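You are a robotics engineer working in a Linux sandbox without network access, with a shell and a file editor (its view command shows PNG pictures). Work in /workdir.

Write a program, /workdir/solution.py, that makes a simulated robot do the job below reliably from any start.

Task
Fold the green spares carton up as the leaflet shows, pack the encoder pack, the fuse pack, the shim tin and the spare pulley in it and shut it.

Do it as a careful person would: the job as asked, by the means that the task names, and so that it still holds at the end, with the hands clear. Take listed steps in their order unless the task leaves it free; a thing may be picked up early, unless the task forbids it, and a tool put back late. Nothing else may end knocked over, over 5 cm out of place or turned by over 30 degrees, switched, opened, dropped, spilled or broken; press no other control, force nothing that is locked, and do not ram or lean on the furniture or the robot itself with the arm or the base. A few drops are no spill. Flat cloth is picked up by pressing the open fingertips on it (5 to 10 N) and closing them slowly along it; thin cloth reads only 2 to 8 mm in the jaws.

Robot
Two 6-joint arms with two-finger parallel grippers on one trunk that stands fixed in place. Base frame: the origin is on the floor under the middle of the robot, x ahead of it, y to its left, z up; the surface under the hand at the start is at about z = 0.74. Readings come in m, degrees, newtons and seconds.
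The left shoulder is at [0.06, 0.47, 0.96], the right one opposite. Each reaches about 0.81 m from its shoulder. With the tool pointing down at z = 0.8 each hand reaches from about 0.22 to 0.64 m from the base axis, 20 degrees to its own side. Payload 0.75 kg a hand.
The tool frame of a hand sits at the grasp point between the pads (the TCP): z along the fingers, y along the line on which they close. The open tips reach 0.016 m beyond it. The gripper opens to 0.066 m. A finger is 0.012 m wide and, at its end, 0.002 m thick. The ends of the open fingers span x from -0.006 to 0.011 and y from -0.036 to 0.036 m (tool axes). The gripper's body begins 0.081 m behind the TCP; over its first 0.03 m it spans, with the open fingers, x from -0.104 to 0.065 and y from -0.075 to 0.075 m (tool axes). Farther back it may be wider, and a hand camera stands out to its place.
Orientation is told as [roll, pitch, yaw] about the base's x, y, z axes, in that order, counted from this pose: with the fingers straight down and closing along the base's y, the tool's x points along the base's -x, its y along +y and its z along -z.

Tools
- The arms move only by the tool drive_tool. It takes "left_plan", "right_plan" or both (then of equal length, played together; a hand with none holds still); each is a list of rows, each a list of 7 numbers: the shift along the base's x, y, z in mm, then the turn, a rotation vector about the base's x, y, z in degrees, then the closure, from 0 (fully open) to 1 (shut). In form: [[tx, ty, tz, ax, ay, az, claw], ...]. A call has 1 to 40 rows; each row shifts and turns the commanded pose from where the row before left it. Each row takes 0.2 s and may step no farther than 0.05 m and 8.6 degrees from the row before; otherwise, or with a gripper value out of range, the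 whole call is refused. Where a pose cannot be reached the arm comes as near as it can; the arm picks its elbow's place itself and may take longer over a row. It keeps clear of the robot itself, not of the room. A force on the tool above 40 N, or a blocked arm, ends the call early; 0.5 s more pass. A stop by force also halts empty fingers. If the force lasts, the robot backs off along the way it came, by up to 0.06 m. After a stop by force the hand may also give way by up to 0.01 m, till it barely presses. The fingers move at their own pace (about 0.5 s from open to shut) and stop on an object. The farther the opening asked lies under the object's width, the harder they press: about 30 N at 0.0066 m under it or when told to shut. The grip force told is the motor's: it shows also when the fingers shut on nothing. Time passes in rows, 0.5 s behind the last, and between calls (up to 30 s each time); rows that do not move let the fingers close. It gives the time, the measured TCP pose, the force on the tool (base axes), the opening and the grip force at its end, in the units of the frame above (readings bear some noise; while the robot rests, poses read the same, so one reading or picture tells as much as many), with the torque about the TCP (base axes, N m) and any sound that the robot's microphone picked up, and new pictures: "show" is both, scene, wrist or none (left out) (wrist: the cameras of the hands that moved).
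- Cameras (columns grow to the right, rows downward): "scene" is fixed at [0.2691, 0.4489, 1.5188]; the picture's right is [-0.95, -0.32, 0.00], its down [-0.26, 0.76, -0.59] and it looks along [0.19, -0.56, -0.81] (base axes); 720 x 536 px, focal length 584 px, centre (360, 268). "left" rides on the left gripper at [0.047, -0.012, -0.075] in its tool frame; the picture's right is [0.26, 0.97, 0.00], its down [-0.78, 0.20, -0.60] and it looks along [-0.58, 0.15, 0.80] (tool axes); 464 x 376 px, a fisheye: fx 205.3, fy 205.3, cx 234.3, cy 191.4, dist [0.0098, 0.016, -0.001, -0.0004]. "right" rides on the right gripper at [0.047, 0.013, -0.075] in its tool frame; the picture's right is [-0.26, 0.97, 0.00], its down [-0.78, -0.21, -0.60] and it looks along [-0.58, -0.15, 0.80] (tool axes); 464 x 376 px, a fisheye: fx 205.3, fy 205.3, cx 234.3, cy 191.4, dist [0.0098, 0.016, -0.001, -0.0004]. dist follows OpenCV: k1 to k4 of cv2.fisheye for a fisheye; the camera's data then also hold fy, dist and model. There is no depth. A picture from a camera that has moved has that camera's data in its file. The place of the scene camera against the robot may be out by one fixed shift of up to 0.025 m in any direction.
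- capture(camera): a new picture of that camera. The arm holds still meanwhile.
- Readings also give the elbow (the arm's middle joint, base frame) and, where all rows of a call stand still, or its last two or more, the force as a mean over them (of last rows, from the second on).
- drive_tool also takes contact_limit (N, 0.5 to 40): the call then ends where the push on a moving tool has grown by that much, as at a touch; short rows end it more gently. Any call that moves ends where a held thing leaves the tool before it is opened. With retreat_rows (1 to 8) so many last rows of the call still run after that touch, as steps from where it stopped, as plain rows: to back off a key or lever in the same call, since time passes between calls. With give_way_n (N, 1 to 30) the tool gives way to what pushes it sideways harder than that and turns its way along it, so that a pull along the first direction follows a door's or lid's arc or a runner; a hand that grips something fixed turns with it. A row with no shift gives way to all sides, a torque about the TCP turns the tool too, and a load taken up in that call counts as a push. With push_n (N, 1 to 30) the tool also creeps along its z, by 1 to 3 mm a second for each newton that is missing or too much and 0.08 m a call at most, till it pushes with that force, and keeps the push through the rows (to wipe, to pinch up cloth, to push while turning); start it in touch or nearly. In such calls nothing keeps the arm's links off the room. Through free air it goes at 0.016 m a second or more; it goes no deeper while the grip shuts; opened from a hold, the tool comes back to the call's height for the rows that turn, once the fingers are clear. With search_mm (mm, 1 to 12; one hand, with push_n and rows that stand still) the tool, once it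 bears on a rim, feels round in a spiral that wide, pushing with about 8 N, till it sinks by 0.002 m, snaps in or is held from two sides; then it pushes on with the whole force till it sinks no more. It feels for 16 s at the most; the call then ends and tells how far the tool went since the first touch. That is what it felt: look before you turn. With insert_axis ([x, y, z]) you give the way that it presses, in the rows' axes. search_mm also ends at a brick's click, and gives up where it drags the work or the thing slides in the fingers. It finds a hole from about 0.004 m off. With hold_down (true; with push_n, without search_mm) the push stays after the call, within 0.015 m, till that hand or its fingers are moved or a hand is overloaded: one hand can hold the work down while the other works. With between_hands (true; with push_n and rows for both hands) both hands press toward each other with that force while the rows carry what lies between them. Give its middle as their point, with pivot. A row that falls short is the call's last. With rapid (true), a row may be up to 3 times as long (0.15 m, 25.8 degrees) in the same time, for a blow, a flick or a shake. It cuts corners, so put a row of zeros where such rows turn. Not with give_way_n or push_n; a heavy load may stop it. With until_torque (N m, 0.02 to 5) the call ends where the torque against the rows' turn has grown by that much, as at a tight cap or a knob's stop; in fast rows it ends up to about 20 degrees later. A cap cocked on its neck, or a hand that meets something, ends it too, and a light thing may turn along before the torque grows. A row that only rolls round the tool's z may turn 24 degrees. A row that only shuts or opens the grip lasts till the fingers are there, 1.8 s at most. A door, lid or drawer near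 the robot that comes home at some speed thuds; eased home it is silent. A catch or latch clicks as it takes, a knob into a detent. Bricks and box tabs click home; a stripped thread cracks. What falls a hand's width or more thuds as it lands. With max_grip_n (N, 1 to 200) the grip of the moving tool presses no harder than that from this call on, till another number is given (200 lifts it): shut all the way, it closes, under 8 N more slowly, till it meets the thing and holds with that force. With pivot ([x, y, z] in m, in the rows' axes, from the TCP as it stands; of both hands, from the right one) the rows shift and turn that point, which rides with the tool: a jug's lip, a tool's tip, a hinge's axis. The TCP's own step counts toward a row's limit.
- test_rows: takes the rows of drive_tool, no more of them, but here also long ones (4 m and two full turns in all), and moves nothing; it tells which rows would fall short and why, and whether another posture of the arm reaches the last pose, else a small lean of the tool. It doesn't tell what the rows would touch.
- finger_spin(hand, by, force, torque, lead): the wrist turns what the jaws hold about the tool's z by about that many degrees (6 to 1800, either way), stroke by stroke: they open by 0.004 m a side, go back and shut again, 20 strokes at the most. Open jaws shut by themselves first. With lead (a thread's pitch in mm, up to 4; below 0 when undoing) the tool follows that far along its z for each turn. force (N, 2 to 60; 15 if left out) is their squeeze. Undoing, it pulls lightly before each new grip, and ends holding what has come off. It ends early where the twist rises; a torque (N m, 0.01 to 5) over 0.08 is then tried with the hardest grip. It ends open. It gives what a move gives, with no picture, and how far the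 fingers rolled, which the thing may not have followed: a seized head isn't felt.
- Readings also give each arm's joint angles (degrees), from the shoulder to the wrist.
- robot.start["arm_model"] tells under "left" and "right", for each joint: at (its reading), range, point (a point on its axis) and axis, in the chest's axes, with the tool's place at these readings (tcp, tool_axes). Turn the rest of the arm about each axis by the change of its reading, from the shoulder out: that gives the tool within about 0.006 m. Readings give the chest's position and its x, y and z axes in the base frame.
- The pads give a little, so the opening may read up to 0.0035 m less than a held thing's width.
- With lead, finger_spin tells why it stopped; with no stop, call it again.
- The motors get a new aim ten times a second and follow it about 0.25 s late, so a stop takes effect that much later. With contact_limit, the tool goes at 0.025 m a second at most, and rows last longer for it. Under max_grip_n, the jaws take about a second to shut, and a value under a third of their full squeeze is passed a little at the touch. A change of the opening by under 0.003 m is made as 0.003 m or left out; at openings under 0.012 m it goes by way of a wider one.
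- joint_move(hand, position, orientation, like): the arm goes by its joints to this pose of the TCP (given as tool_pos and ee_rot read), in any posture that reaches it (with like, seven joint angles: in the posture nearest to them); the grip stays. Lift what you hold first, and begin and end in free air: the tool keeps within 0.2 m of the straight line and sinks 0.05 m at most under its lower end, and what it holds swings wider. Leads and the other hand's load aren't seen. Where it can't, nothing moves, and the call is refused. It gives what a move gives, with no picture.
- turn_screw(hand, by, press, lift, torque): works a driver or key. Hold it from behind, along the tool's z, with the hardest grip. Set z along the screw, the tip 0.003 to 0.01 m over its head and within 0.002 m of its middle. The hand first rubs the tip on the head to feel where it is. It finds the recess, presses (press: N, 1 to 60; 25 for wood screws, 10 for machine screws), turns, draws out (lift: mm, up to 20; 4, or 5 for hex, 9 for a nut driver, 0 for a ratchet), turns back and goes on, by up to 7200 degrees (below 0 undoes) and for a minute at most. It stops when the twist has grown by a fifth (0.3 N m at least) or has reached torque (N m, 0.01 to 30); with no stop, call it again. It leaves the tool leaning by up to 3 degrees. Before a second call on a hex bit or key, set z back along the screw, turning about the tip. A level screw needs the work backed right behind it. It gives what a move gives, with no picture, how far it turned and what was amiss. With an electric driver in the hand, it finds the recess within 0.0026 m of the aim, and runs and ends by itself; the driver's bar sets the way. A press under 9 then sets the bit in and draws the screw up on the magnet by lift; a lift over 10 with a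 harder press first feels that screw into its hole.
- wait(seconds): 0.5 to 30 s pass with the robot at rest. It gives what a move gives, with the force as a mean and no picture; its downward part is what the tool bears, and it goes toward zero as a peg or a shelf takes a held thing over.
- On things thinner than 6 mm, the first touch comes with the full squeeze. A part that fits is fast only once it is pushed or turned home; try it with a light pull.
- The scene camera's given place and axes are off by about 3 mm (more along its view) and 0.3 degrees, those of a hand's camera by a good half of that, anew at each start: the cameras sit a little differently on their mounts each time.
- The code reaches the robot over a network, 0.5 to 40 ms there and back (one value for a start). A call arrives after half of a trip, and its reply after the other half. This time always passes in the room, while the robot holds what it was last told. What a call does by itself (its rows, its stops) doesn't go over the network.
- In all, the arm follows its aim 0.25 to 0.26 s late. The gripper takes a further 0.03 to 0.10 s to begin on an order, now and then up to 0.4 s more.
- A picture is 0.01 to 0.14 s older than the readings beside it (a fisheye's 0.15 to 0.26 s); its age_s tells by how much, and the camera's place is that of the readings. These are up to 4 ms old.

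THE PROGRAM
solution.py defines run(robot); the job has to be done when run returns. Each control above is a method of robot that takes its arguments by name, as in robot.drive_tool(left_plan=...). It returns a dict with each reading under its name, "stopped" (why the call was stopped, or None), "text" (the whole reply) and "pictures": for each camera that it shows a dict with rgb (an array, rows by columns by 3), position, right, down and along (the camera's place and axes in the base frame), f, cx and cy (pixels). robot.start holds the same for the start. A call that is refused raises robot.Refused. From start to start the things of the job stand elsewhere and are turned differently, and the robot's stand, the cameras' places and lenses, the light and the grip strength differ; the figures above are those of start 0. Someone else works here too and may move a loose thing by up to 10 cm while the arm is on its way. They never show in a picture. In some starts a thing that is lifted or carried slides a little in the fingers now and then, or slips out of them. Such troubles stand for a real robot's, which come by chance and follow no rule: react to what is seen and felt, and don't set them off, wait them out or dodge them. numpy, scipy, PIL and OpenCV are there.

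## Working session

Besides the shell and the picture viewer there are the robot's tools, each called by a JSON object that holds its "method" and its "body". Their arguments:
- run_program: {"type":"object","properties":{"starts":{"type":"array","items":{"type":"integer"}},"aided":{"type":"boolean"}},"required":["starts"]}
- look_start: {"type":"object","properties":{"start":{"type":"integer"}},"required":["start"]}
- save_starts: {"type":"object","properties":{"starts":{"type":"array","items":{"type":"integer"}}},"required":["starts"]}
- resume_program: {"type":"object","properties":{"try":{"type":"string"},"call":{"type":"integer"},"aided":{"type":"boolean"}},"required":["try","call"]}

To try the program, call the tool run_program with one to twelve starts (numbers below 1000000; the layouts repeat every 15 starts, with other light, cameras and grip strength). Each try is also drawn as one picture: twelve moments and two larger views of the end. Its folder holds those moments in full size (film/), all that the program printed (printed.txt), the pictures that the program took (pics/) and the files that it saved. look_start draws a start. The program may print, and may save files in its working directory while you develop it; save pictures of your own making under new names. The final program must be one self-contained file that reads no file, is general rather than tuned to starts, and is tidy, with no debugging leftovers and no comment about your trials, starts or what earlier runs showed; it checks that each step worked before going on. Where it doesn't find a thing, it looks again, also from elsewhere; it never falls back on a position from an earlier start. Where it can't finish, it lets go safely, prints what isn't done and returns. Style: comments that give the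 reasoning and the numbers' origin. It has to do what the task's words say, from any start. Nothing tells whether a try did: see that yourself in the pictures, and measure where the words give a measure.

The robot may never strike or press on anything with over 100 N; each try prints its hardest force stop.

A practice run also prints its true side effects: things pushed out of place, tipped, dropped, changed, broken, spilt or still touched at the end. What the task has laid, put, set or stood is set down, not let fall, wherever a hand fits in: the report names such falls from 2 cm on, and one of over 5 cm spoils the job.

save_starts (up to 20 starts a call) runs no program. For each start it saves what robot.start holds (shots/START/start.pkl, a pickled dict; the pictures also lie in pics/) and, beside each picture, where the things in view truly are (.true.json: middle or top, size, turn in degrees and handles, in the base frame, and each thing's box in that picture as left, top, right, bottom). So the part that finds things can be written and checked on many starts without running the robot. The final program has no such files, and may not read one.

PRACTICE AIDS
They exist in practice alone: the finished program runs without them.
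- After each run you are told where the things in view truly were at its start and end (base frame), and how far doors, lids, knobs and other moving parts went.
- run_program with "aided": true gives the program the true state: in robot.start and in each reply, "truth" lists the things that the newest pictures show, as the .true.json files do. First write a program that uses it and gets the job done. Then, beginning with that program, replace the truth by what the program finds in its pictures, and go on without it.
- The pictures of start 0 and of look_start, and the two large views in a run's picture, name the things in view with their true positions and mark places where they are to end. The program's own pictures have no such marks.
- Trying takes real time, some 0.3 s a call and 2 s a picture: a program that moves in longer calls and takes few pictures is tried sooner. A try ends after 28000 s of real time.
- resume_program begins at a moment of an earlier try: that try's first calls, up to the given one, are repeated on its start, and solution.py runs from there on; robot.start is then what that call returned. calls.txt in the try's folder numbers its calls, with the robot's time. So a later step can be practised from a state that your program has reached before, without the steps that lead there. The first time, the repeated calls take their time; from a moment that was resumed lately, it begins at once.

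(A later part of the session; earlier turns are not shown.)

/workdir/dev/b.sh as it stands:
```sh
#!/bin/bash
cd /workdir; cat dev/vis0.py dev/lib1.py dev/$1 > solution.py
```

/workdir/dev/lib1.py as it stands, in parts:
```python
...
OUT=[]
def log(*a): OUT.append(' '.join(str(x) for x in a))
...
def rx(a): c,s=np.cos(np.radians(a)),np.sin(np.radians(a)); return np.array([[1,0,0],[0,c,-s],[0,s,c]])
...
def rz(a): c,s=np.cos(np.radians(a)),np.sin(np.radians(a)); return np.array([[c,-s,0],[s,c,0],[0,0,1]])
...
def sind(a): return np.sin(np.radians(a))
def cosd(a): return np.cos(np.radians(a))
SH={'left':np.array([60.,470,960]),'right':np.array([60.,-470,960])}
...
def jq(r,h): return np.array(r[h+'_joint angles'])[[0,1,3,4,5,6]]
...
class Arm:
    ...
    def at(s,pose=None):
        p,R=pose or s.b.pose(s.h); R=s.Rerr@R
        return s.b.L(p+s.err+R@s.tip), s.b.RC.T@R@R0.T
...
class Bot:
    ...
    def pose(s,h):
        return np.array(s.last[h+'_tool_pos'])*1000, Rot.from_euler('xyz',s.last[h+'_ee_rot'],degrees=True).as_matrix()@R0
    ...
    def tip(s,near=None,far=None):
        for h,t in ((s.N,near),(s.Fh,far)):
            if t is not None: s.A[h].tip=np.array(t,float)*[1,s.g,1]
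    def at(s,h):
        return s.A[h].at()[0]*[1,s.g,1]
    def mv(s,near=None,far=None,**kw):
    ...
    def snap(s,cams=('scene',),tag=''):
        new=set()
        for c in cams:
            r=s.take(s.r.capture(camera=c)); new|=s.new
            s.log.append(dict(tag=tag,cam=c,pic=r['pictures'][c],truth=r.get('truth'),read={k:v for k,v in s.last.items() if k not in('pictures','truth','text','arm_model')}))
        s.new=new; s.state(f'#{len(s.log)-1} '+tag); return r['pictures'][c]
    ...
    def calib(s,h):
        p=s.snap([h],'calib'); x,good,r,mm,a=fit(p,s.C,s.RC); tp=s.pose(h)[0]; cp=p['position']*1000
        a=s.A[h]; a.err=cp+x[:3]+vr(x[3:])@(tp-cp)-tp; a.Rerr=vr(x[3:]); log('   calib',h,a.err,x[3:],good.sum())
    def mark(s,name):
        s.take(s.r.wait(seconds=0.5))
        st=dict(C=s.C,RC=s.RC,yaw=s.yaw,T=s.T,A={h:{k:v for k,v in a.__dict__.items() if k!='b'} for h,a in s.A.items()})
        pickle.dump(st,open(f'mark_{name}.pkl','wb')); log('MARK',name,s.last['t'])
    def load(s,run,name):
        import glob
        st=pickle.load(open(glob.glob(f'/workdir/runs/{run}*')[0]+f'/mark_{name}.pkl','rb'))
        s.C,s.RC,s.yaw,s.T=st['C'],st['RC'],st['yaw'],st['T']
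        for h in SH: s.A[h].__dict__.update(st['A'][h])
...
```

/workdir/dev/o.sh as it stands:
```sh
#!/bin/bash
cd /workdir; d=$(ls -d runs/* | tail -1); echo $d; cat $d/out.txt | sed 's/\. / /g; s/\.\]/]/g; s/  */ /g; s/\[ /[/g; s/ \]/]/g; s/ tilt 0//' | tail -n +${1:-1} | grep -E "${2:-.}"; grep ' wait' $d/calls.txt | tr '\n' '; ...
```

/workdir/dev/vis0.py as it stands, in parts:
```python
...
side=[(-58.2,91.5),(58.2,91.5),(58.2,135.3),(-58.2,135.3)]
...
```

View /tmp/m.png

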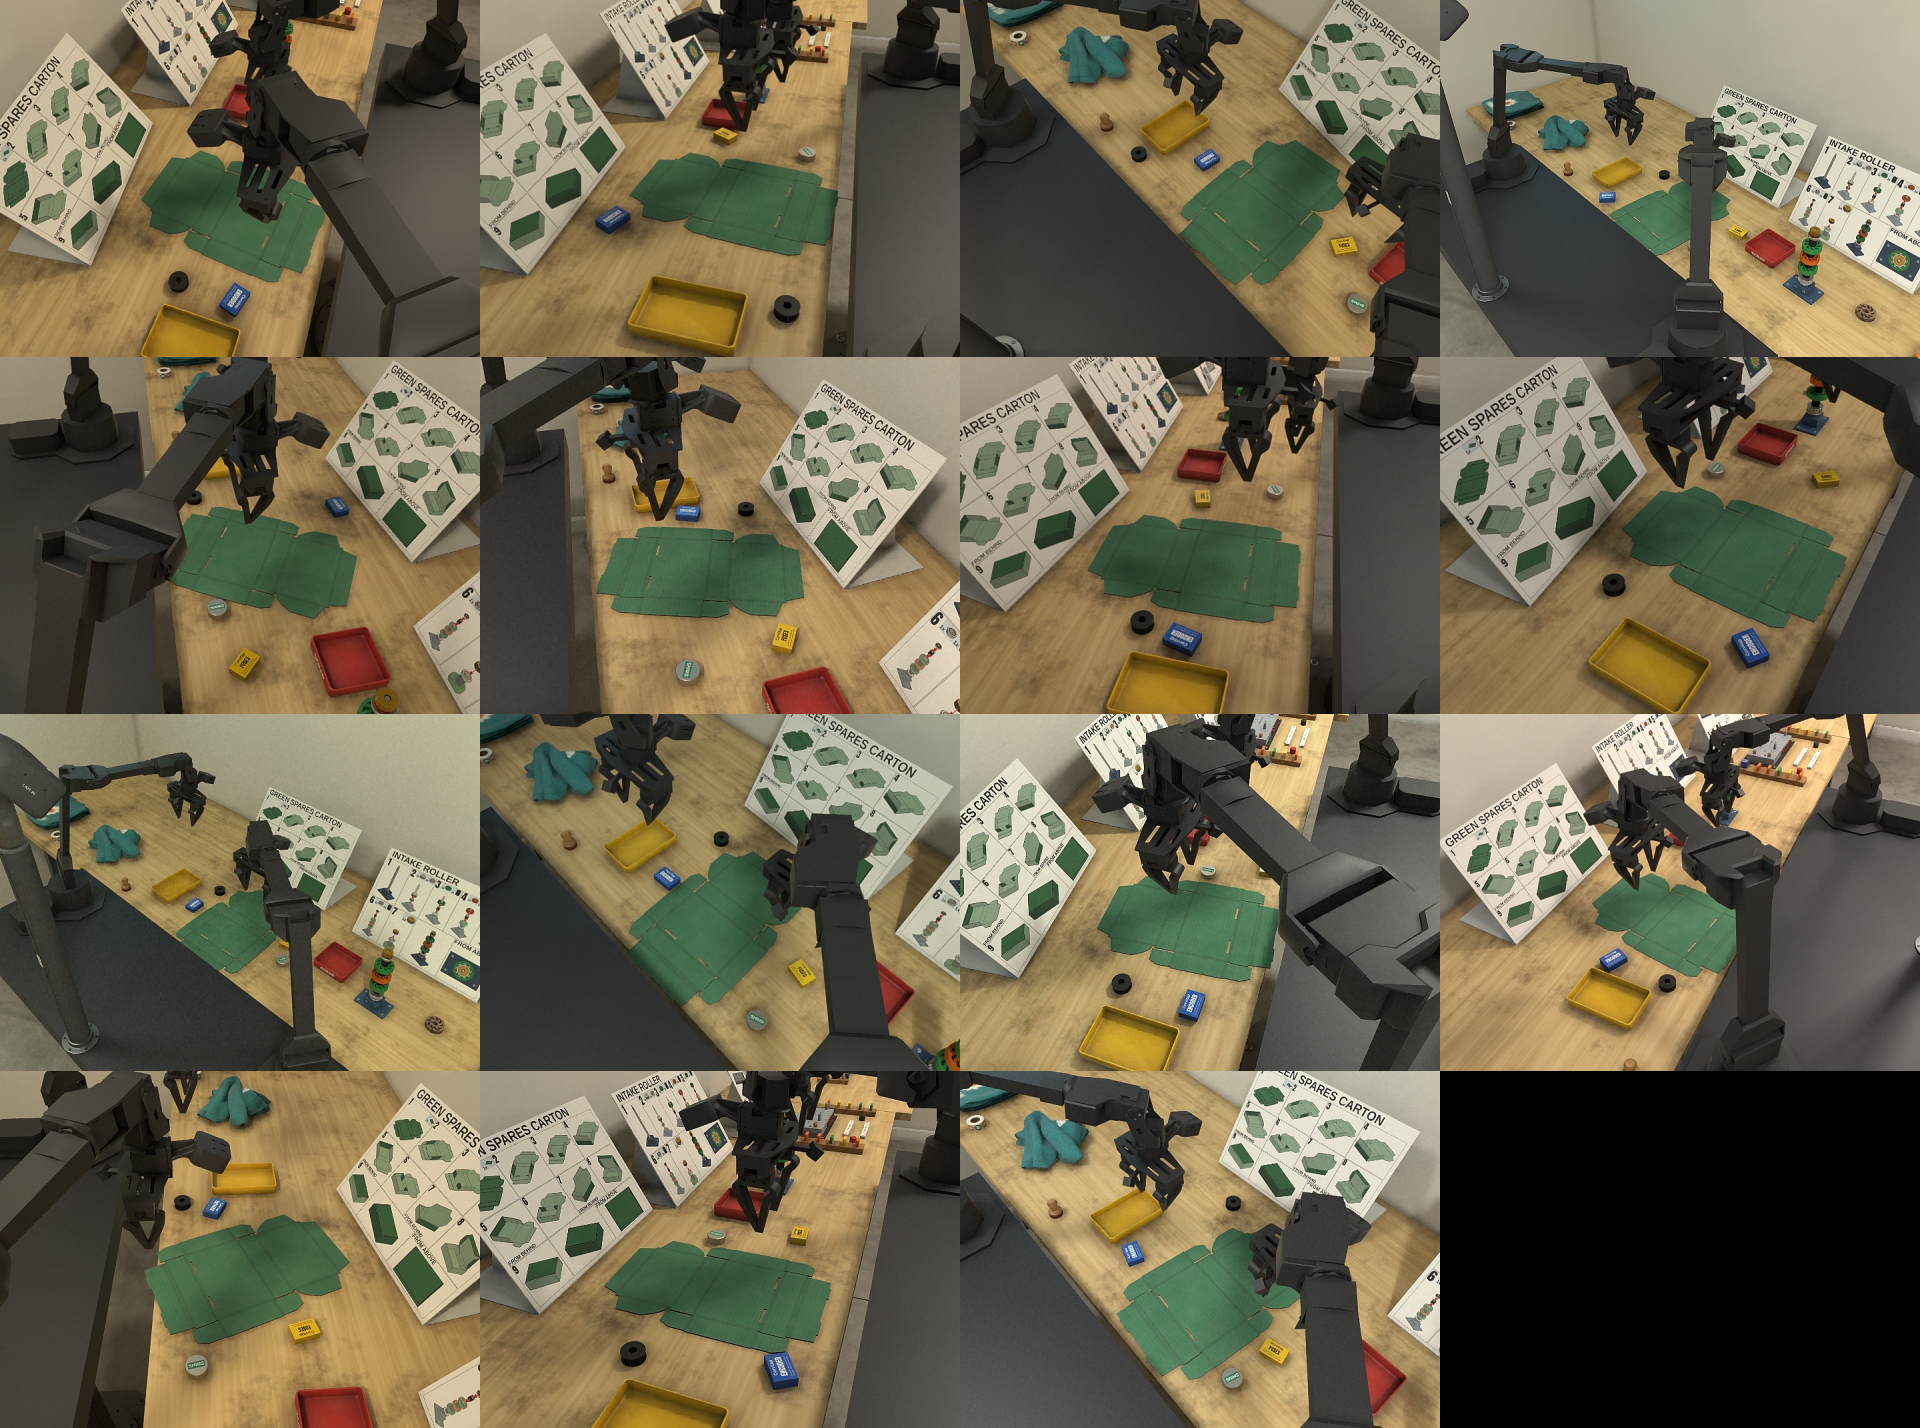

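```bash
cd /workdir; cat > dev/e5.py <<'E'
def arc(a,r,u=0): return (u,91.5+r*cosd(a),1.5+r*sind(a))
def push(a,r,f): return (arc(a,r),None,None,(0,-f*sind(a),f*cosd(a)))
def setz(b,h,z):
    a=b.A[h]; dz=b.at(h)[2]-z; a.err=a.err-[0,0,dz]; a.des=(a.des[0]+[0,0,dz],a.des[1]); log('   setz',h,round(dz,1))
def fold_side(b,g,dwell):
    b.side(g); N,F=b.N,b.Fh
    b.tip(near=(2,33,15),far=(2,0,16))
    H=rx(30)@rz(-90)
    b.mv(far=[((0,-40,90),H,0)],near=[((0,150,80),rx(-45),0)],free=True)
    b.mv(far=[((0,-15,35),H,0)],near=[((0,150,25),rx(-45),0)],free=True)
    b.calib(N); b.r.wait(seconds=1); b.calib(N); b.calib(F)
    b.mv(far=[((0,-15,15),)],near=[((0,145,12),)],free=True)
    b.mv(far=[((0,-15,3),None,None,(0,0,-5)),1],near=[((0,143,2),None,None,(0,0,-4)),1],step=5,tag='touch')
    b.calib(N); b.calib(F); log(b.at(N),b.at(F))
    b.mv(far=[((0,-15,3),None,None,(0,0,-20))],step=5)
    def ang(): return b.T[f'c {N} side']['now']
    b.mv(near=[((0,135,2),None,None,(0,-10,-4)),((0,135,2),None,None,(0,-15,-6)),2],step=10,tag='edge'); b.snap([N],'edge')
    setz(b,N,2); p0=b.at(N)
    Ft=2.5; a=0
    for i in range(10):
        t=a+9; c=a+4
        b.mv(near=[(np.array(arc(t,43.5))+p0-arc(0,43.5),None,None,(0,-13*cosd(c)-Ft*sind(c),-13*sind(c)+Ft*cosd(c)))],tag=f'z{i} Ft{Ft:.1f}'); b.snap([N],f'z{i}')
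        p=b.at(N)-p0; a=np.degrees(np.arctan2(p[2],43.5+p[1])); Ft+=np.clip(0.3*(t-a-2),-1,2)
        if a>35: break
    b.mv(near=[(arc(a,43.5),),(arc(a-10,58),),((0,147,6),)],step=8); b.snap([N],'rel')
    assert ang()>8
    b.mv(near=[((0,140,2),None,None,(0,0,-2)),((0,128,3),None,None,(0,-4,0))],step=8)
    for T in dwell:
        b.mv(near=[push(a,30,2.8*min(1,a/60)) for a in np.linspace(20,122,8)],step=10,tag='fold'); b.snap([N],'fold')
        for t in T: b.r.wait(seconds=t)
        b.snap([N],f'held {T}')
        b.mv(near=[(arc(a,33),) for a in np.arange(120,40,-15)]+[((0,135,15),)],step=10,tag=f'back'); b.snap([N],f'back')
    b.mv(near=[((0,150,90),)],far=[((0,-15,3),),((0,-15,20),),((0,-40,90),)],step=15)
def main(b):
    fold_side(b,-1,[[2],[3],[5],[10],[20],[30,10]])
    fold_side(b,1,[[30,30,30,30]])
    b.snap(['scene'])
    b.mark('sides')
E
dev/b.sh e5.py
```

```text
(no output)
```

{"method": "run_program", "body": {"starts": [13], "aided": true}}

```text
start 13: the program crashed; ended at 15 s after 17 calls; force stops 1, the hardest at 40 N; side effects: kit box is still touched; picture: runs/013_start13/film.png
truly, at the start (base frame, m): green spares carton middle [0.401, -0.005, 0.741], turned -90.0 degrees; encoder pack middle [0.282, 0.165, 0.749], turned -58.0 degrees; green spares carton inside top [0.403, -0.005, 0.743], turned -90.0 degrees; fuse pack middle [0.343, -0.231, 0.749], turned -85.0 degrees; shim tin middle [0.512, -0.162, 0.749], turned 178.0 degrees; spare pulley middle [0.508, 0.212, 0.748], turned -80.0 degrees; green spares carton left front ear middle [0.315, 0.108, 0.741], turned to -0.0 degrees (shut 90.0, open 0.0); green spares carton left side middle [0.4, 0.109, 0.741], turned to 0.0 degrees (shut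 90.0, open 0.0); green spares carton front wall middle [0.318, -0.005, 0.741], turned to -0.0 degrees (shut 90.0, open 0.0); green spares carton wall top middle [0.293, -0.005, 0.741], turned to -0.0 degrees (shut 90.0, open 0.0); green spares carton inner wall middle [0.269, -0.005, 0.741], turned to 0.0 degrees (shut 90.0, open 0.0); green spares carton left back ear middle [0.483, 0.109, 0.741], turned to 0.0 degrees (shut 90.0, open 0.0); green spares carton right front ear middle [0.316, -0.118, 0.741], turned to -0.0 degrees (shut 90.0, open 0.0); green spares carton right side middle [0.402, -0.118, 0.741], turned to 0.0 degrees (shut 90.0, open 0.0); yellow tray middle [0.405, 0.32, 0.752], turned -180.0 degrees; green spares carton back wall middle [0.484, -0.004, 0.741], turned to -0.0 degrees (shut 90.0, open 0.0)
truly, at the end (base frame, m): green spares carton middle [0.404, 0.012, 0.742], turned -85.0 degrees; encoder pack middle [0.282, 0.165, 0.749], turned -58.0 degrees; green spares carton inside top [0.406, 0.013, 0.743], turned -85.0 degrees; fuse pack middle [0.343, -0.231, 0.749], turned -85.0 degrees; shim tin middle [0.512, -0.162, 0.749], turned 178.0 degrees; spare pulley middle [0.508, 0.212, 0.748], turned -80.0 degrees; green spares carton right side middle [0.414, -0.1, 0.742], turned to 0.7 degrees (shut 90.0, open 0.0); green spares carton back wall middle [0.487, 0.019, 0.742], turned to -0.0 degrees (shut 90.0, open 0.0); green spares carton front wall middle [0.321, 0.006, 0.742], turned to 0.0 degrees (shut 90.0, open 0.0); green spares carton right front ear middle [0.329, -0.107, 0.742], turned to 0.1 degrees (shut 90.0, open 0.0); green spares carton left side middle [0.395, 0.125, 0.742], turned to 0.0 degrees (shut 90.0, open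 0.0); green spares carton right back ear middle [0.496, -0.093, 0.742], turned to 0.1 degrees (shut 90.0, open 0.0); green spares carton wall top middle [0.297, 0.004, 0.742], turned to -0.0 degrees (shut 90.0, open 0.0); green spares carton left back ear middle [0.477, 0.132, 0.742], turned to 0.0 degrees (shut 90.0, open 0.0); green spares carton left front ear middle [0.31, 0.118, 0.742], turned to 0.0 degrees (shut 90.0, open 0.0); green spares carton inner wall middle [0.272, 0.002, 0.742], turned to -0.0 degrees (shut 90.0, open 0.0)
truly, parts that move: green spares carton left front ear turns from 90 (shut) to 0 (open) degrees: -0 at the start, -0 to 0.1 on the way, 0 at the end; green spares carton left side turns from 90 (shut) to 0 (open) degrees: 0 at the start, 0 to 0 on the way, 0 at the end; green spares carton front wall turns from 90 (shut) to 0 (open) degrees: -0 at the start, -0 to 0.1 on the way, 0 at the end; green spares carton wall top turns from 90 (shut) to 0 (open) degrees: -0 at the start, -0 to -0 on the way, -0 at the end; green spares carton inner wall turns from 90 (shut) to 0 (open) degrees: 0 at the start, 0 to 0 on the way, -0 at the end; green spares carton left back ear turns from 90 (shut) to 0 (open) degrees: 0 at the start, 0 to 0 on the way, 0 at the end; green spares carton right front ear turns from 90 (shut) to 0 (open) degrees: -0 at the start, -0 to 0.1 on the way, 0.1 at the end; green spares carton right side turns from 90 (shut) to 0 (open) degrees: 0 at the start, 0 to 0.7 on the way, 0.7 at the end
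Traceback (most recent call last):
  File "solution.py", line 220, in run
    try: main(b)
         ~~~~^^^
  File "solution.py", line 261, in main
    fold_side(b,-1,[[2],[3],[5],[10],[20],[30,10]])
    ~~~~~~~~~^^^^^^^^^^^^^^^^^^^^^^^^^^^^^^^^^^^^^^
  File "solution.py", line 252, in fold_side
    assert ang()>8
           ^^^^^^^
AssertionError
```

```bash
cd /workdir; dev/o.sh
```

```text
runs/013_start13
[3.8] L p[-2.5 43.4 86.1] e[-2.5 3.4 -3.9] F[3 -1 3] w66 R p[-3.9 -153.5 78.7] e[-3.9 -3.5 -1.3] F[-0 0 2] w66
[4.9] L p[-1.4 18.6 30.8] e[-1.4 3.6 -4.2] F[-6 7 3] w66 R p[-1.8 -153.4 23.4] e[-1.8 -3.4 -1.6] F[-4 -3 4] w66
 >> #0 calib c [0 0 1] 0 
 calib right [-3.4 4.3 7.5] [1.2 2.4 0.6] 299
 >> #1 calib c [0 0 1] 0 
 calib right [-3.9 4.3 1.5] [1.1 2.8 0.4] 291
 >> #2 calib c [0 0 1] 0 
 calib left [-2.6 -0.5 -4.9] [1.4 -0.8 -1] 184
[7.4] L p[0.6 18.8 11] e[0.6 3.8 -4] F[-6 7 4] w66 R p[-0.1 -144.2 12.4] e[-0.1 0.8 0.4] F[-3 -2 3] w66
[8.7] touch L p[2.7 16.9 3.8] e[2.7 1.9 0.8] F[-0 2 12] w66 R p[-1.8 -144.6 2.6] e[-1.8 -1.6 0.6] F[-8 -8 12] w66
 >> #3 calib c [1 0 1] 0 
 calib right [-4.8 5.2 2.1] [1.2 2.7 0.3] 253
 >> #4 calib c [1 0 1] 0 
 calib left [-3.2 1.1 -5.2] [1.2 -0.7 -1.2] 161
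[-2.7 143.7 3.2] [2.1 -18.5 3.6]
[10.0] L p[2 18.9 2.8] e[2 3.9 -0.2] F[0 -0 22] w66
[11.3] edge R p[-1.7 -132.8 3.3] e[0 0 0] F[-1 -0 1] w66 stopped in row 4 (left hand): the force on the tool passed its limit at 40 N (the readings are from after the 
 >> #5 edge c [1 2 1] 1 
 setz right 1.3
[12.2] z0 Ft2.5 R p[-22.6 -98.5 14.9] e[-20.9 33.8 6.1] F[-1 1 -5] w66
 >> #6 z0 c [3 17 2] 5 rs=1
[15.4] R p[0.6 -145.4 5.4] e[0.6 1.6 -0.6] F[0 0 2] w66
 >> #7 rel c [3 17 2] 5 rs=1
4 6.5 s wait;
```

```bash
cd /workdir; cat dev/e4.py; for r in 010 011 012; do echo $r; head -16 runs/${r}_start13/out.txt | cut -c1-220 | grep -v '>>'; done; cat runs/013_start13/calls.txt | tail -8 | cut -c1-300
```

```text
def main(b):
    p=b.r.start['pictures']['scene']; cp=p['position']*1000
    b.go(right=[((-50,-250,250),rx(20),0)])
    P=cp+p['along']*420+p['right']*-70
    d=(P-cp)/np.linalg.norm(P-cp); z=np.cross(d,[0,0,1]); z*=np.sign(z[0])/np.linalg.norm(z)
    for x in (d,np.cross(d,z),-np.cross(d,z),-d):
        R=np.c_[x,np.cross(z,x),z]
        try:
            b.take(b.r.joint_move(hand='left',position=(P/1000).tolist(),orientation=Rot.from_matrix(R@R0.T).as_euler('xyz',degrees=True).tolist()))
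        except b.r.Refused as e: log(e); continue
        for c in (0,1):
            b.take(b.r.drive_tool(left_plan=[[0,0,0,0,0,0,c]]*2)); b.snap(['scene'],str(c))
    for c in (1,.8,.6,.4,.2,0):
        b.take(b.r.drive_tool(left_plan=[[0,0,0,0,0,0,c]]*2,right_plan=[[0,0,0,0,0,0,c]]*2)); b.snap(['left','right'],str(c))
010
[3.8]  L p[-2.  43.1 76.3] e[-2.   3.1 -3.7] F[ 3. -1.  3.] w66 R p[  -4.7 -152.5   78.4] e[-4.7 -2.5 -1.6] F[-0.  0.  2.] w66 
[4.7]  L p[-2.6 27.4 36.7] e[-2.6  2.4 -3.3] F[-6.  7.  3.] w66 R p[  -0.3 -152.2   29.9] e[-0.3 -2.2 -0.1] F[-4. -3.  4.] w66 
   calib left [ 0.   2.6 -1.7] [ 1.2  0.1 -0.8] 160
   calib right [-3.2  4.5  4.5] [1.3 2.6 0.6] 280
[5.5]  L p[-1.  26.4 12.9] e[-1.   1.4 -2.1] F[-6.  6.  4.] w66 R p[  -1.5 -145.3   11.9] e[-1.5 -0.3 -0.1] F[-5. -3.  4.] w66 
[7.7]  L p[ 0.6 24.6  5.4] e[ 0.6 -0.4  2.4] F[ 3. -1. 31.] w66 
MARK held 8.7
----- 50 12 3 5
[11.2] edge R p[   2.5 -136.3    4.6] e[ 2.5 -1.3  2.6] F[ -4. -20.   8.] w66 
[12.8] up R p[ -20.5 -100.7   30.8] e[-20.5  15.7  -6.3] F[ 0. -0. -6.] w66 
[15.1]  R p[  -3.2 -149.9   14.8] e[-3.2  0.1 -0.2] F[0. 1. 3.] w66 
----- 50 15 3 5
011
[3.8]  L p[-3.3 44.  85.2] e[-3.3  4.  -4.8] F[1. 0. 3.] w66 R p[  -4.1 -153.8   78.1] e[-4.1 -3.8 -1.9] F[-0.  0.  2.] w66
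[4.7]  L p[-2.2 17.2 46.8] e[-2.2  2.2 -3.2] F[-6.  7.  2.] w66 R p[  -2.2 -153.4   28.5] e[-2.2 -3.4 -1.5] F[-1. -1.  3.] w66
   calib right [-3.   4.1  6.9] [1.1 2.4 0.5] 278
   calib left [-1.7  2.5 -4.4] [ 1.3 -0.1 -0.8] 168
[5.8]  L p[-1.6 15.8 13.3] e[-1.6  0.8 -1.7] F[-6.  6.  4.] w66 R p[  -0.7 -144.8   12.8] e[-0.7  0.2  0.8] F[-5. -4.  4.] w66
[7.9]  L p[-1.  15.   3.7] e[-1.   0.   0.7] F[ 0.  0. 31.] w66
[10.4] edge R p[   7.3 -134.9    7.8] e[7.3 0.1 5.8] F[ -5. -21.  17.] w66
[11.4] z3 R p[   5.7 -135.     8.2] e[ 5.7 -0.1  3.2] F[  3. -15.  -4.] w66
[12.1] z6 R p[   5.4 -134.9    8.3] e[ 5.4 -0.3  0.3] F[  8. -12.  -6.] w66
[12.9] z10 R p[   3.2 -134.3   10.2] e[ 3.2 -0.5 -1.8] F[  6. -15.  -7.] w66
012
[3.8]  L p[-2.5 43.5 85.8] e[-2.5  3.5 -4.2] F[ 3. -1.  3.] w66 R p[  -4.3 -153.5   78.3] e[-4.3 -3.5 -1.7] F[-0.  0.  2.] w66
[4.7]  L p[-2.3 19.  45.6] e[-2.3  4.  -4.4] F[-6.  7.  2.] w66 R p[  -2.  -153.5   28.2] e[-2.  -3.5 -1.8] F[-1. -1.  3.] w66
   calib right [-3.5  4.3  9.3] [1.2 2.3 0.7] 309
   calib left [-3.   1.  -3.8] [ 1.5 -0.8 -1. ] 198
[5.7]  L p[ 0.2 19.1 12.1] e[ 0.2  4.1 -2.9] F[-6.  6.  4.] w66 R p[  -2.  -144.1   12.2] e[-2.   0.9  0.2] F[-5. -3.  4.] w66
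[7.9]  L p[ 1.5 17.   4.2] e[1.5 2.  1.2] F[-1.  2. 32.] w66
[9.7] edge R p[   3.  -137.7   10.7] e[0. 0. 0.] F[4. 2. 0.] w66 stopped in row 7 (right hand): the force on the tool passed its limit at 45 N (the readings are from after the
[10.8] z0 Ft2.5 R p[ -15.7 -105.3    9.4] e[-18.7  31.9   0.6] F[-1. -1. -3.] w66
[11.7] z1 Ft1.5 R p[ -14.2 -104.1   26.9] e[-17.2  22.1  -4.6] F[ 1.  0. -6.] w66
[14.9]  R p[   0.6 -146.2    4.8] e[ 0.6  0.8 -1.2] F[0. 0. 3.] w66
10 8.8 s capture
11 10.0 s drive_tool
12 11.3 s drive_tool
13 11.3 s capture
14 12.2 s drive_tool
15 12.2 s capture
16 15.4 s drive_tool
17 15.4 s capture
```

```bash
cd /workdir; python3 - <<'E'
s=open('dev/lib1.py').read()
s=s.replace("        p=s.snap([h],'calib'); x,good","        s.r.wait(seconds=0.7); p=s.snap([h],'calib'); x,good")
open('dev/lib1.py','w').write(s)
E
cat > dev/e6.py <<'E'
def arc(a,r,u=0): return (u,91.5+r*cosd(a),1.5+r*sind(a))
def main(b):
    b.side(-1); N,F=b.N,b.Fh
    b.tip(near=(2,33,16),far=(2,0,16))
    H=rx(30)@rz(-90); T=rx(-12)
    b.mv(far=[((0,-40,90),H,0)],near=[((0,150,80),T,0)],free=True)
    b.mv(far=[((0,-15,35),H,0)],near=[((0,145,25),T,0)],free=True)
    b.calib(N); b.calib(F)
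    b.mv(far=[((0,-15,15),)],near=[((0,143,12),)],free=True)
    b.mv(far=[((0,-15,3),None,None,(0,0,-12)),1],step=5,tag='touch')
    b.mark('held')
    for f in (3,5,8):
        b.mv(near=[((0,141,0),None,0,(0,0,-4)),1],step=5,tag='touch')
        b.mv(near=[(None,None,1,(0,0,-4)),2],max_grip_n=f,tag=f'close {f}'); log(b.last[N+'_gripper_force']); b.snap([N])
        for z in (5,12,20,28):
            b.mv(near=[((0,141,z),None,1)],step=4,tag=f'z{z}'); log(b.last[N+'_gripper_force']); b.snap([N])
        b.mv(near=[(None,None,0)],tag='open'); b.snap([N])
        if b.T[f'c {N} side']['now']>4: break
        b.mv(near=[((0,143,12),)])
E
dev/b.sh e6.py
```

```text
(no output)
```

{"method": "run_program", "body": {"starts": [13], "aided": true}}

```text
start 13: the program ran to its end; ended at 52 s after 51 calls; force stops 0; side effects: kit box is still touched; picture: runs/014_start13/film.png
truly, at the start (base frame, m): green spares carton middle [0.401, -0.005, 0.741], turned -90.0 degrees; encoder pack middle [0.282, 0.165, 0.749], turned -58.0 degrees; green spares carton inside top [0.403, -0.005, 0.743], turned -90.0 degrees; fuse pack middle [0.343, -0.231, 0.749], turned -85.0 degrees; shim tin middle [0.512, -0.162, 0.749], turned 178.0 degrees; spare pulley middle [0.508, 0.212, 0.748], turned -80.0 degrees; green spares carton left front ear middle [0.315, 0.108, 0.741], turned to -0.0 degrees (shut 90.0, open 0.0); green spares carton left side middle [0.4, 0.109, 0.741], turned to 0.0 degrees (shut 90.0, open 0.0); green spares carton front wall middle [0.318, -0.005, 0.741], turned to -0.0 degrees (shut 90.0, open 0.0); green spares carton wall top middle [0.293, -0.005, 0.741], turned to -0.0 degrees (shut 90.0, open 0.0); green spares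 carton inner wall middle [0.269, -0.005, 0.741], turned to 0.0 degrees (shut 90.0, open 0.0); green spares carton left back ear middle [0.483, 0.109, 0.741], turned to 0.0 degrees (shut 90.0, open 0.0); green spares carton right front ear middle [0.316, -0.118, 0.741], turned to -0.0 degrees (shut 90.0, open 0.0); green spares carton right side middle [0.402, -0.118, 0.741], turned to 0.0 degrees (shut 90.0, open 0.0); yellow tray middle [0.405, 0.32, 0.752], turned -180.0 degrees; green spares carton back wall middle [0.484, -0.004, 0.741], turned to -0.0 degrees (shut 90.0, open 0.0)
truly, at the end (base frame, m): green spares carton middle [0.406, -0.004, 0.741], turned -88.0 degrees; encoder pack middle [0.282, 0.165, 0.749], turned -58.0 degrees; green spares carton inside top [0.408, -0.003, 0.743], turned -88.0 degrees; fuse pack middle [0.343, -0.231, 0.749], turned -85.0 degrees; shim tin middle [0.512, -0.162, 0.749], turned 178.0 degrees; spare pulley middle [0.508, 0.212, 0.748], turned -80.0 degrees; green spares carton right side middle [0.41, -0.117, 0.742], turned to 0.3 degrees (shut 90.0, open 0.0); green spares carton right front ear middle [0.325, -0.119, 0.742], turned to 0.0 degrees (shut 90.0, open 0.0); green spares carton left side middle [0.402, 0.11, 0.742], turned to 0.0 degrees (shut 90.0, open 0.0); green spares carton front wall middle [0.323, -0.006, 0.742], turned to 0.1 degrees (shut 90.0, open 0.0); green spares carton back wall middle [0.489, -0.001, 0.741], turned to 0.0 degrees (shut 90.0, open 0.0); green spares carton right back ear middle [0.492, -0.113, 0.742], turned to 0.0 degrees (shut 90.0, open 0.0); green spares carton wall top middle [0.298, -0.007, 0.742], turned to -0.0 degrees (shut 90.0, open 0.0); green spares carton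 left back ear middle [0.484, 0.112, 0.742], turned to 0.0 degrees (shut 90.0, open 0.0); green spares carton left front ear middle [0.317, 0.106, 0.742], turned to 0.0 degrees (shut 90.0, open 0.0); green spares carton inner wall middle [0.273, -0.008, 0.742], turned to -0.0 degrees (shut 90.0, open 0.0)
truly, parts that move: green spares carton left front ear turns from 90 (shut) to 0 (open) degrees: -0 at the start, -0 to -0 on the way, 0 at the end; green spares carton left side turns from 90 (shut) to 0 (open) degrees: 0 at the start, 0 to 0 on the way, 0 at the end; green spares carton front wall turns from 90 (shut) to 0 (open) degrees: -0 at the start, -0 to 0.1 on the way, 0.1 at the end; green spares carton wall top turns from 90 (shut) to 0 (open) degrees: -0 at the start, -0 to -0 on the way, -0 at the end; green spares carton inner wall turns from 90 (shut) to 0 (open) degrees: 0 at the start, 0 to 0 on the way, -0 at the end; green spares carton left back ear turns from 90 (shut) to 0 (open) degrees: 0 at the start, 0 to 0 on the way, 0 at the end; green spares carton right front ear turns from 90 (shut) to 0 (open) degrees: -0 at the start, -0 to -0 on the way, 0 at the end; green spares carton right side turns from 90 (shut) to 0 (open) degrees: 0 at the start, 0 to 7.5 on the way, 0.3 at the end
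```

```bash
cd /workdir; dev/o.sh
```

```text
runs/014_start13
[3.8] L p[-2.1 43.7 85.6] e[-2.1 3.7 -4.4] F[2 -0 3] w66 R p[-3.2 -154.7 77.9] e[-3.2 -4.7 -2.1] F[0 0 2] w66
[4.9] L p[-1.6 18.4 30.6] e[-1.6 3.4 -4.4] F[-6 7 3] w66 R p[-2.1 -146.5 23.7] e[-2.1 -1.5 -1.3] F[1 1 3] w66
 >> #0 calib c [0 0 1] 0 
 calib right [-2 -4.2 -1.9] [-1.9 2 -1.5] 205
 >> #1 calib c [0 0 1] 0 
 calib left [-2.5 -0.1 -5.1] [1.4 -0.8 -1.1] 185
[8.1] L p[0.6 18.3 12.5] e[0.6 3.3 -2.5] F[-6 6 4] w66 R p[-2.5 -143.5 11.4] e[-2.5 -0.5 -0.6] F[-5 -4 4] w66
[9.5] touch L p[-0.2 19.2 2.9] e[-0.2 4.2 -0.1] F[-7 10 22] w66
MARK held 10.5
[11.8] touch R p[-1.4 -142.4 0.9] e[-1.4 -1.4 0.9] F[-5 -6 12] w66
[17.7] close 3 R p[-1.3 -143.5 0.5] e[-1.3 -2.5 0.5] F[-8 -9 14] w62
2.5
 >> #2 c [1 -1 1] 0 
[19.2] z5 R p[-1 -141.2 4.1] e[-1 -0.2 -0.9] F[-1 -0 -4] w46
0.0
 >> #3 c [1 -1 1] 0 
[20.2] z12 R p[-0.3 -140.3 10.7] e[-0.3 0.7 -1.3] F[2 2 -6] w31
0.1
 >> #4 c [1 -1 1] 0 
[21.2] z20 R p[-1.4 -141.5 16.5] e[-1.4 -0.5 -3.5] F[1 1 -5] w16
0.0
 >> #5 c [1 -1 1] 0 
[22.1] z28 R p[-0.7 -142 25.4] e[-0.7 -1 -2.6] F[2 -0 -5] w0
16.6
 >> #6 c [1 -1 1] 0 
[23.2] open R p[0.5 -141.3 27] e[0.5 -0.3 -1] F[4 4 -4] w66
 >> #7 c [1 -1 1] 0 
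[24.1] R p[-2 -143.3 11.7] e[-2 -0.3 -0.3] F[1 1 3] w66
[25.4] touch R p[-2.5 -143.4 0.8] e[-2.5 -2.4 0.8] F[-7 -8 14] w66
[31.3] close 5 R p[-1.9 -145.7 0.1] e[-1.9 -4.7 0.1] F[-8 -9 17] w59
3.6
 >> #8 c [1 -1 1] 0 
[32.8] z5 R p[-0.6 -142.3 3.1] e[-0.6 -1.3 -1.9] F[-1 0 -4] w45
0.1
 >> #9 c [1 -1 1] 0 
[33.9] z12 R p[-0.7 -141.5 9.6] e[-0.7 -0.5 -2.4] F[3 2 -6] w27
0.0
 >> #10 c [1 -1 1] 0 
[35.4] z20 R p[-1 -141.8 18] e[-1 -0.8 -2] F[5 4 -4] w0
0.0
 >> #11 c [1 -1 1] 0 
[36.3] z28 R p[-0.8 -141.5 24.5] e[-0.8 -0.5 -3.5] F[1 1 -6] w0
0.1
 >> #12 c [1 -1 1] 0 
[37.5] open R p[-0.9 -141.5 26] e[-0.9 -0.5 -2] F[2 2 -4] w66
 >> #13 c [1 -1 1] 0 
[38.2] R p[-1.6 -143.9 11.1] e[-1.6 -0.9 -0.9] F[1 1 3] w66
[39.5] touch R p[-2.6 -144.6 0.7] e[-2.6 -3.6 0.7] F[-12 -12 17] w66
[45.5] close 8 R p[1 -151.4 -1.8] e[1 -10.4 -1.8] F[-7 -12 17] w33
5.2
 >> #14 c [2 -1 1] 1 
[47.3] z5 R p[4.7 -156.9 -1] e[4.7 -15.9 -6] F[0 -6 -5] w20
4.1
 >> #15 c [3 0 1] 1 rs=2
[48.5] z12 R p[6.8 -159.9 2.8] e[6.8 -18.9 -9.2] F[2 -6 -8] w12
3.3
 >> #16 c [5 1 1] 2 rs=8
[49.4] z20 R p[-3 -141.4 16.4] e[-3 -0.4 -3.6] F[-1 0 -6] w0
26.1
 >> #17 c [5 2 1] 2 
[50.4] z28 R p[-2.4 -141.2 24.8] e[-2.4 -0.2 -3.2] F[0 0 -6] w0
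25.8
 >> #18 c [5 2 1] 2 
[51.5] open R p[-1.8 -140.8 25.8] e[-1.8 0.2 -2.2] F[3 3 -4] w66
 >> #19 c [5 2 1] 2 
[52.3] R p[-1.6 -145.6 11.7] e[-1.6 -2.6 -0.3] F[1 2 4] w66
3 6.1 s wait;5 7.4 s wait;9 10.5 s wait;
```

```bash
cd /workdir; cat > dev/e7.py <<'E'
def trial(b,P,n,tilt,f,dn,hinge,name):
    N=b.N; n=np.array(n,float); n3=np.r_[n,0]; T=rz(np.degrees(np.arctan2(-n[0],n[1])))@rx(-tilt); P=np.r_[P,0.]
    k=len(OUT)
    b.mv(near=[(P+n3*10+[0,0,30],T,0)],free=True); b.mv(near=[(P+n3*6+[0,0,14],T,0)],free=True); b.calib(N)
    b.mv(near=[(P+n3*4+[0,0,6],),(P+n3*4,None,None,(0,0,-1))],step=5); p0=b.at(N); f0=b.last[N+'_force']
    b.mv(near=[(P,None,None,-f*n3-[0,0,dn]),1],step=4); p1=b.at(N); f1=b.last[N+'_force']; res=[]
    for z in (4,8,12,16):
        r=b.mv(near=[(P+[0,0,z],None,None,-f*n3+[0,0,1.5])],step=4); b.snap([N])
        res.append(f"{b.at(N)-p1} {b.T[hinge]['now']:.1f}{' STOP' if r['stopped'] else ''}")
        if b.at(N)[2]-p1[2]>8: break
    b.mv(near=[(P+n3*12+[0,0,12],)]); b.snap([N])
    st=[l for l in OUT[k:] if 'stopped' in l]; last=OUT[-1]; del OUT[k:]
    log(name,tilt,f,dn,'land',p0-P,round(f0[2]),'push',p1-P,np.round(f1),'|',' | '.join(res),last[8:],*st)
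def main(b):
    b.load('014','held'); b.side(-1)
    for tilt,f,dn in ((45,8,1),(45,11,1),(45,14,2),(35,8,1),(35,11,1),(55,8,1),(55,11,1),(45,6,0)):
        trial(b,(0,135.3),(0,1),tilt,f,dn,'c right side','side')
    for tilt,f,dn in ((45,4,0),(45,6,0),(45,8,1)):
        trial(b,(99,129),(.44,.9),tilt,f,dn,'c right back ear','ear')
E
dev/b.sh e7.py
```

```text
(no output)
```

{"method": "resume_program", "body": {"try": "014_start13", "call": 9, "aided": true}}

```text
start 13: the program ran to its end; ended at 109 s after 154 calls; force stops 0; side effects: kit box is still touched; picture: runs/015_start13/film.png
truly, at the start (base frame, m): green spares carton middle [0.401, -0.005, 0.741], turned -90.0 degrees; encoder pack middle [0.282, 0.165, 0.749], turned -58.0 degrees; green spares carton inside top [0.403, -0.005, 0.743], turned -90.0 degrees; fuse pack middle [0.343, -0.231, 0.749], turned -85.0 degrees; shim tin middle [0.512, -0.162, 0.749], turned 178.0 degrees; spare pulley middle [0.508, 0.212, 0.748], turned -80.0 degrees; green spares carton left front ear middle [0.315, 0.108, 0.741], turned to -0.0 degrees (shut 90.0, open 0.0); green spares carton left side middle [0.4, 0.109, 0.741], turned to 0.0 degrees (shut 90.0, open 0.0); green spares carton front wall middle [0.318, -0.005, 0.741], turned to -0.0 degrees (shut 90.0, open 0.0); green spares carton wall top middle [0.293, -0.005, 0.741], turned to -0.0 degrees (shut 90.0, open 0.0); green spares carton inner wall middle [0.269, -0.005, 0.741], turned to 0.0 degrees (shut 90.0, open 0.0); green spares carton left back ear middle [0.483, 0.109, 0.741], turned to 0.0 degrees (shut 90.0, open 0.0); green spares carton right front ear middle [0.316, -0.118, 0.741], turned to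 -0.0 degrees (shut 90.0, open 0.0); green spares carton right side middle [0.402, -0.118, 0.741], turned to 0.0 degrees (shut 90.0, open 0.0); yellow tray middle [0.405, 0.32, 0.752], turned -180.0 degrees; green spares carton back wall middle [0.484, -0.004, 0.741], turned to -0.0 degrees (shut 90.0, open 0.0)
truly, at the end (base frame, m): green spares carton middle [0.405, -0.005, 0.741], turned -88.0 degrees; encoder pack middle [0.282, 0.165, 0.749], turned -58.0 degrees; green spares carton inside top [0.407, -0.005, 0.743], turned -88.0 degrees; fuse pack middle [0.343, -0.231, 0.749], turned -85.0 degrees; shim tin middle [0.539, -0.172, 0.749], turned 174.0 degrees; spare pulley middle [0.508, 0.212, 0.748], turned -80.0 degrees; green spares carton right back ear middle [0.491, -0.116, 0.742], turned to 0.0 degrees (shut 90.0, open 0.0); green spares carton right lid wing middle [0.572, -0.103, 0.742], turned to 0.0 degrees (shut 90.0, open 0.0); green spares carton left side middle [0.402, 0.108, 0.742], turned to 0.0 degrees (shut 90.0, open 0.0); green spares carton front wall middle [0.322, -0.007, 0.742], turned to 0.0 degrees (shut 90.0, open 0.0); green spares carton back wall middle [0.488, -0.003, 0.742], turned to 0.0 degrees (shut 90.0, open 0.0); green spares carton wall top middle [0.297, -0.008, 0.742], turned to -0.0 degrees (shut 90.0, open 0.0); green spares carton right side middle [0.408, -0.118, 0.741], turned to 0.0 degrees (shut 90.0, open 0.0); green spares carton left back ear middle [0.485, 0.11, 0.742], turned to 0.0 degrees (shut 90.0, open 0.0); green spares carton left front ear middle [0.317, 0.106, 0.742], turned to 0.0 degrees (shut 90.0, open 0.0); green spares carton inner wall middle [0.273, -0.008, 0.742], turned to -0.0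 degrees (shut 90.0, open 0.0)
truly, parts that move: green spares carton left front ear turns from 90 (shut) to 0 (open) degrees: -0 at the start, -0 to -0 on the way, 0 at the end; green spares carton left side turns from 90 (shut) to 0 (open) degrees: 0 at the start, 0 to 0 on the way, 0 at the end; green spares carton front wall turns from 90 (shut) to 0 (open) degrees: -0 at the start, -0 to -0 on the way, 0 at the end; green spares carton wall top turns from 90 (shut) to 0 (open) degrees: -0 at the start, -0 to -0 on the way, -0 at the end; green spares carton inner wall turns from 90 (shut) to 0 (open) degrees: 0 at the start, 0 to 0 on the way, -0 at the end; green spares carton left back ear turns from 90 (shut) to 0 (open) degrees: 0 at the start, 0 to 0 on the way, 0 at the end; green spares carton right front ear turns from 90 (shut) to 0 (open) degrees: -0 at the start, -0 to -0 on the way, 0 at the end; green spares carton right side turns from 90 (shut) to 0 (open) degrees: 0 at the start, 0 to 11.3 on the way, 0 at the end
```

```bash
cd /workdir; dev/o.sh | cut -c1-330 | head -20
```

```text
runs/015_start13
side 45 8 1 land [-2.6 4.1 1.9] 12 push [0.6 -1.4 2.3] [-6 -12 7] | [-0.2 0 0.3] 0.2 | [-14.1 -15.3 8.3] 1.0 c [1 -1 1] 0 rs=1
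side 45 11 1 land [0.6 3.8 1.7] 9 push [0.2 -1.7 2.1] [-4 -15 7] | [0.3 -0 1.1] 2.4 | [0.4 -0.4 5.4] 7.9 | [-21.1 -25 14.6] 0.0 c [1 -1 1] 0 
side 45 14 2 land [0.3 3.9 2.1] 9 push [1.5 -3 2.6] [-3 -17 6] | [-0.5 0.3 0.8] 1.3 | [-25.9 -29.7 12.1] 0.8 2 c [2 0 1] 1 rs=1
side 35 8 1 land [0.1 3.9 1.5] 10 push [-0.8 -2.1 1.7] [-6 -14 9] | [-0 -0 1.5] 2.7 | [0.2 -0.6 5.2] 7.4 | [-7.2 -11.2 12.7] -0.0 7 c [3 0 1] 1 
side 35 11 1 land [1.3 3.5 1.8] 8 push [0.2 -1.7 1.9] [-3 -16 7] | [-0.1 -0.2 1.3] 1.3 | [0.3 -0.6 4.2] 5.4 | [-21.5 -25.7 14.7] 0.2 2 c [3 0 1] 1 
side 55 8 1 land [-0.9 3.8 2.2] 10 push [2.2 -1.3 2.7] [-4 -12 7] | [-0.2 0.1 1.3] 0.1 | [-0.1 -0.3 4.7] 4.7 | [0.1 -0.8 8.2] 9.1 7 c [3 0 1] 1 
side 55 11 1 land [0.6 3.5 1.8] 12 push [1.7 -1.9 2.3] [-4 -15 6] | [0 -0.3 1.5] 1.8 | [0.3 -0.5 5.5] 5.9 | [0.1 -0.9 9.8] 11.3 2 c [4 1 1] 2 
side 45 6 0 land [1.4 4.3 1.9] 11 push [1 -1.6 1.9] [-6 -10 5] | [-1.5 -0.4 2] 0.1 | [-1.5 -0.6 5.6] 4.8 | [-12.1 -13.3 12.1] -0.0 7 c [4 0 1] 2 
ear 45 4 0 land [12.7 8.3 18.2] 22 push [13.4 4.2 18.8] [-3 -11 20] | [-6 -7.3 1] -0.0 | [-27.8 -25.9 -5.3] 0.0 | [-29.6 -24.9 -6.2] 0.0 | [-30.5 -24.4 -5.7] 0.0 3 c [4 0 1] 2 
ear 45 6 0 land [0.8 -2.2 8] 12 push [-17.2 -28.1 6.6] [0 -0 5] | [-3.1 0.6 -0] 0.0 | [-5.5 2.2 -0.1] 0.0 | [-6.3 2.6 1.7] 0.0 | [-5.6 2.2 6.7] 0.0 9 c [4 0 1] 2 
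ear 45 8 1 land [2.9 -0.4 7.1] 9 push [-24.9 -37 4.9] [-2 -1 3] | [-3.3 0.4 1] 0.0 | [-3.7 0.5 2.8] 0.0 | [-3.3 0.2 8.5] 0.0 4 c [4 0 1] 2 
3 6.1 s wait;5 7.4 s wait;9 10.5 s wait;12 14.1 s wait;24 22.2 s wait;38 31.0 s wait;50 39.4 s wait;64 47.8 s wait;78 57.4 s wait;92 66.1 s wait;106 75.0 s wait;120 84.5 s wait;136 93.5 s wait;152 102.8 s wait;
```

```bash
cd /workdir; cat > dev/e7.py <<'E'
def wr(b,h):
    d=b.pose(h)[0]-SH[h]; d[2]=0; d/=np.linalg.norm(d); F=np.array(b.last[h+'_force']); return np.array([F@np.cross([0,0,1],d),F@d,F[2]]),b.RC.T@d
def trial(b,P,n,tilt,f,fr,up,hinge,name):
    N=b.N; n=np.array(n,float); n3=np.r_[n,0]; T=rz(np.degrees(np.arctan2(-n[0],n[1])))@rx(-tilt); P=np.r_[P,0.]
    k=len(OUT)
    b.mv(near=[(P+n3*10+[0,0,30],T,0)],free=True); b.mv(near=[(P+n3*6+[0,0,14],T,0)],free=True); b.calib(N)
    b.mv(near=[(P+n3*4+[0,0,6],),(P+n3*4,None,None,(0,0,-1))],step=5); p0=b.at(N); f0=b.last[N+'_force']
    G=-f*n3+fr*wr(b,N)[1]*[1,b.g,1]
    b.mv(near=[(P,None,None,G-[0,0,3]),1],step=4); p1=b.at(N); f1=wr(b,N)[0]; res=[]; q1=jq(b.last,N)
    for z in range(2,40,2):
        a=np.degrees(np.arcsin(min(max(0,b.at(N)[2]-p1[2])/43.5,1)))
        r=b.mv(near=[(P+[0,0,z]-n3*43.5*(1-cosd(a)),None,None,G+[0,0,min(up,z-3)])],step=4); b.snap([N]); d=b.at(N)-p1; an=b.T[hinge]['now']
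        res.append(f"{d[0]:.1f},{d[1]:.1f},{d[2]:.1f}>{43.5*sind(an):.1f} F{wr(b,N)[0].round()}{' STOP' if r['stopped'] else ''}")
        if d[2]>10.5 or d[1]<-6: break
    b.mv(near=[(P+n3*12+[0,0,12],)]); b.snap([N])
    st=[l for l in OUT[k:] if 'stopped' in l]; last=OUT[-1]; del OUT[k:]
    log(name,tilt,f,fr,'land',p0-P,'push',p1-P,np.round(f1),'|',' | '.join(res),last[8:],*st)
def main(b):
    b.load('014','held'); b.side(-1)
    for tilt,f,fr in ((45,11,0),(45,8,6),(20,11,0),(20,8,0),(20,6,4),(55,11,0),(55,8,4)):
        trial(b,(0,135.3),(0,1),tilt,f,fr,0,'c right side','side')
E
dev/b.sh e7.py
```

```text
(no output)
```

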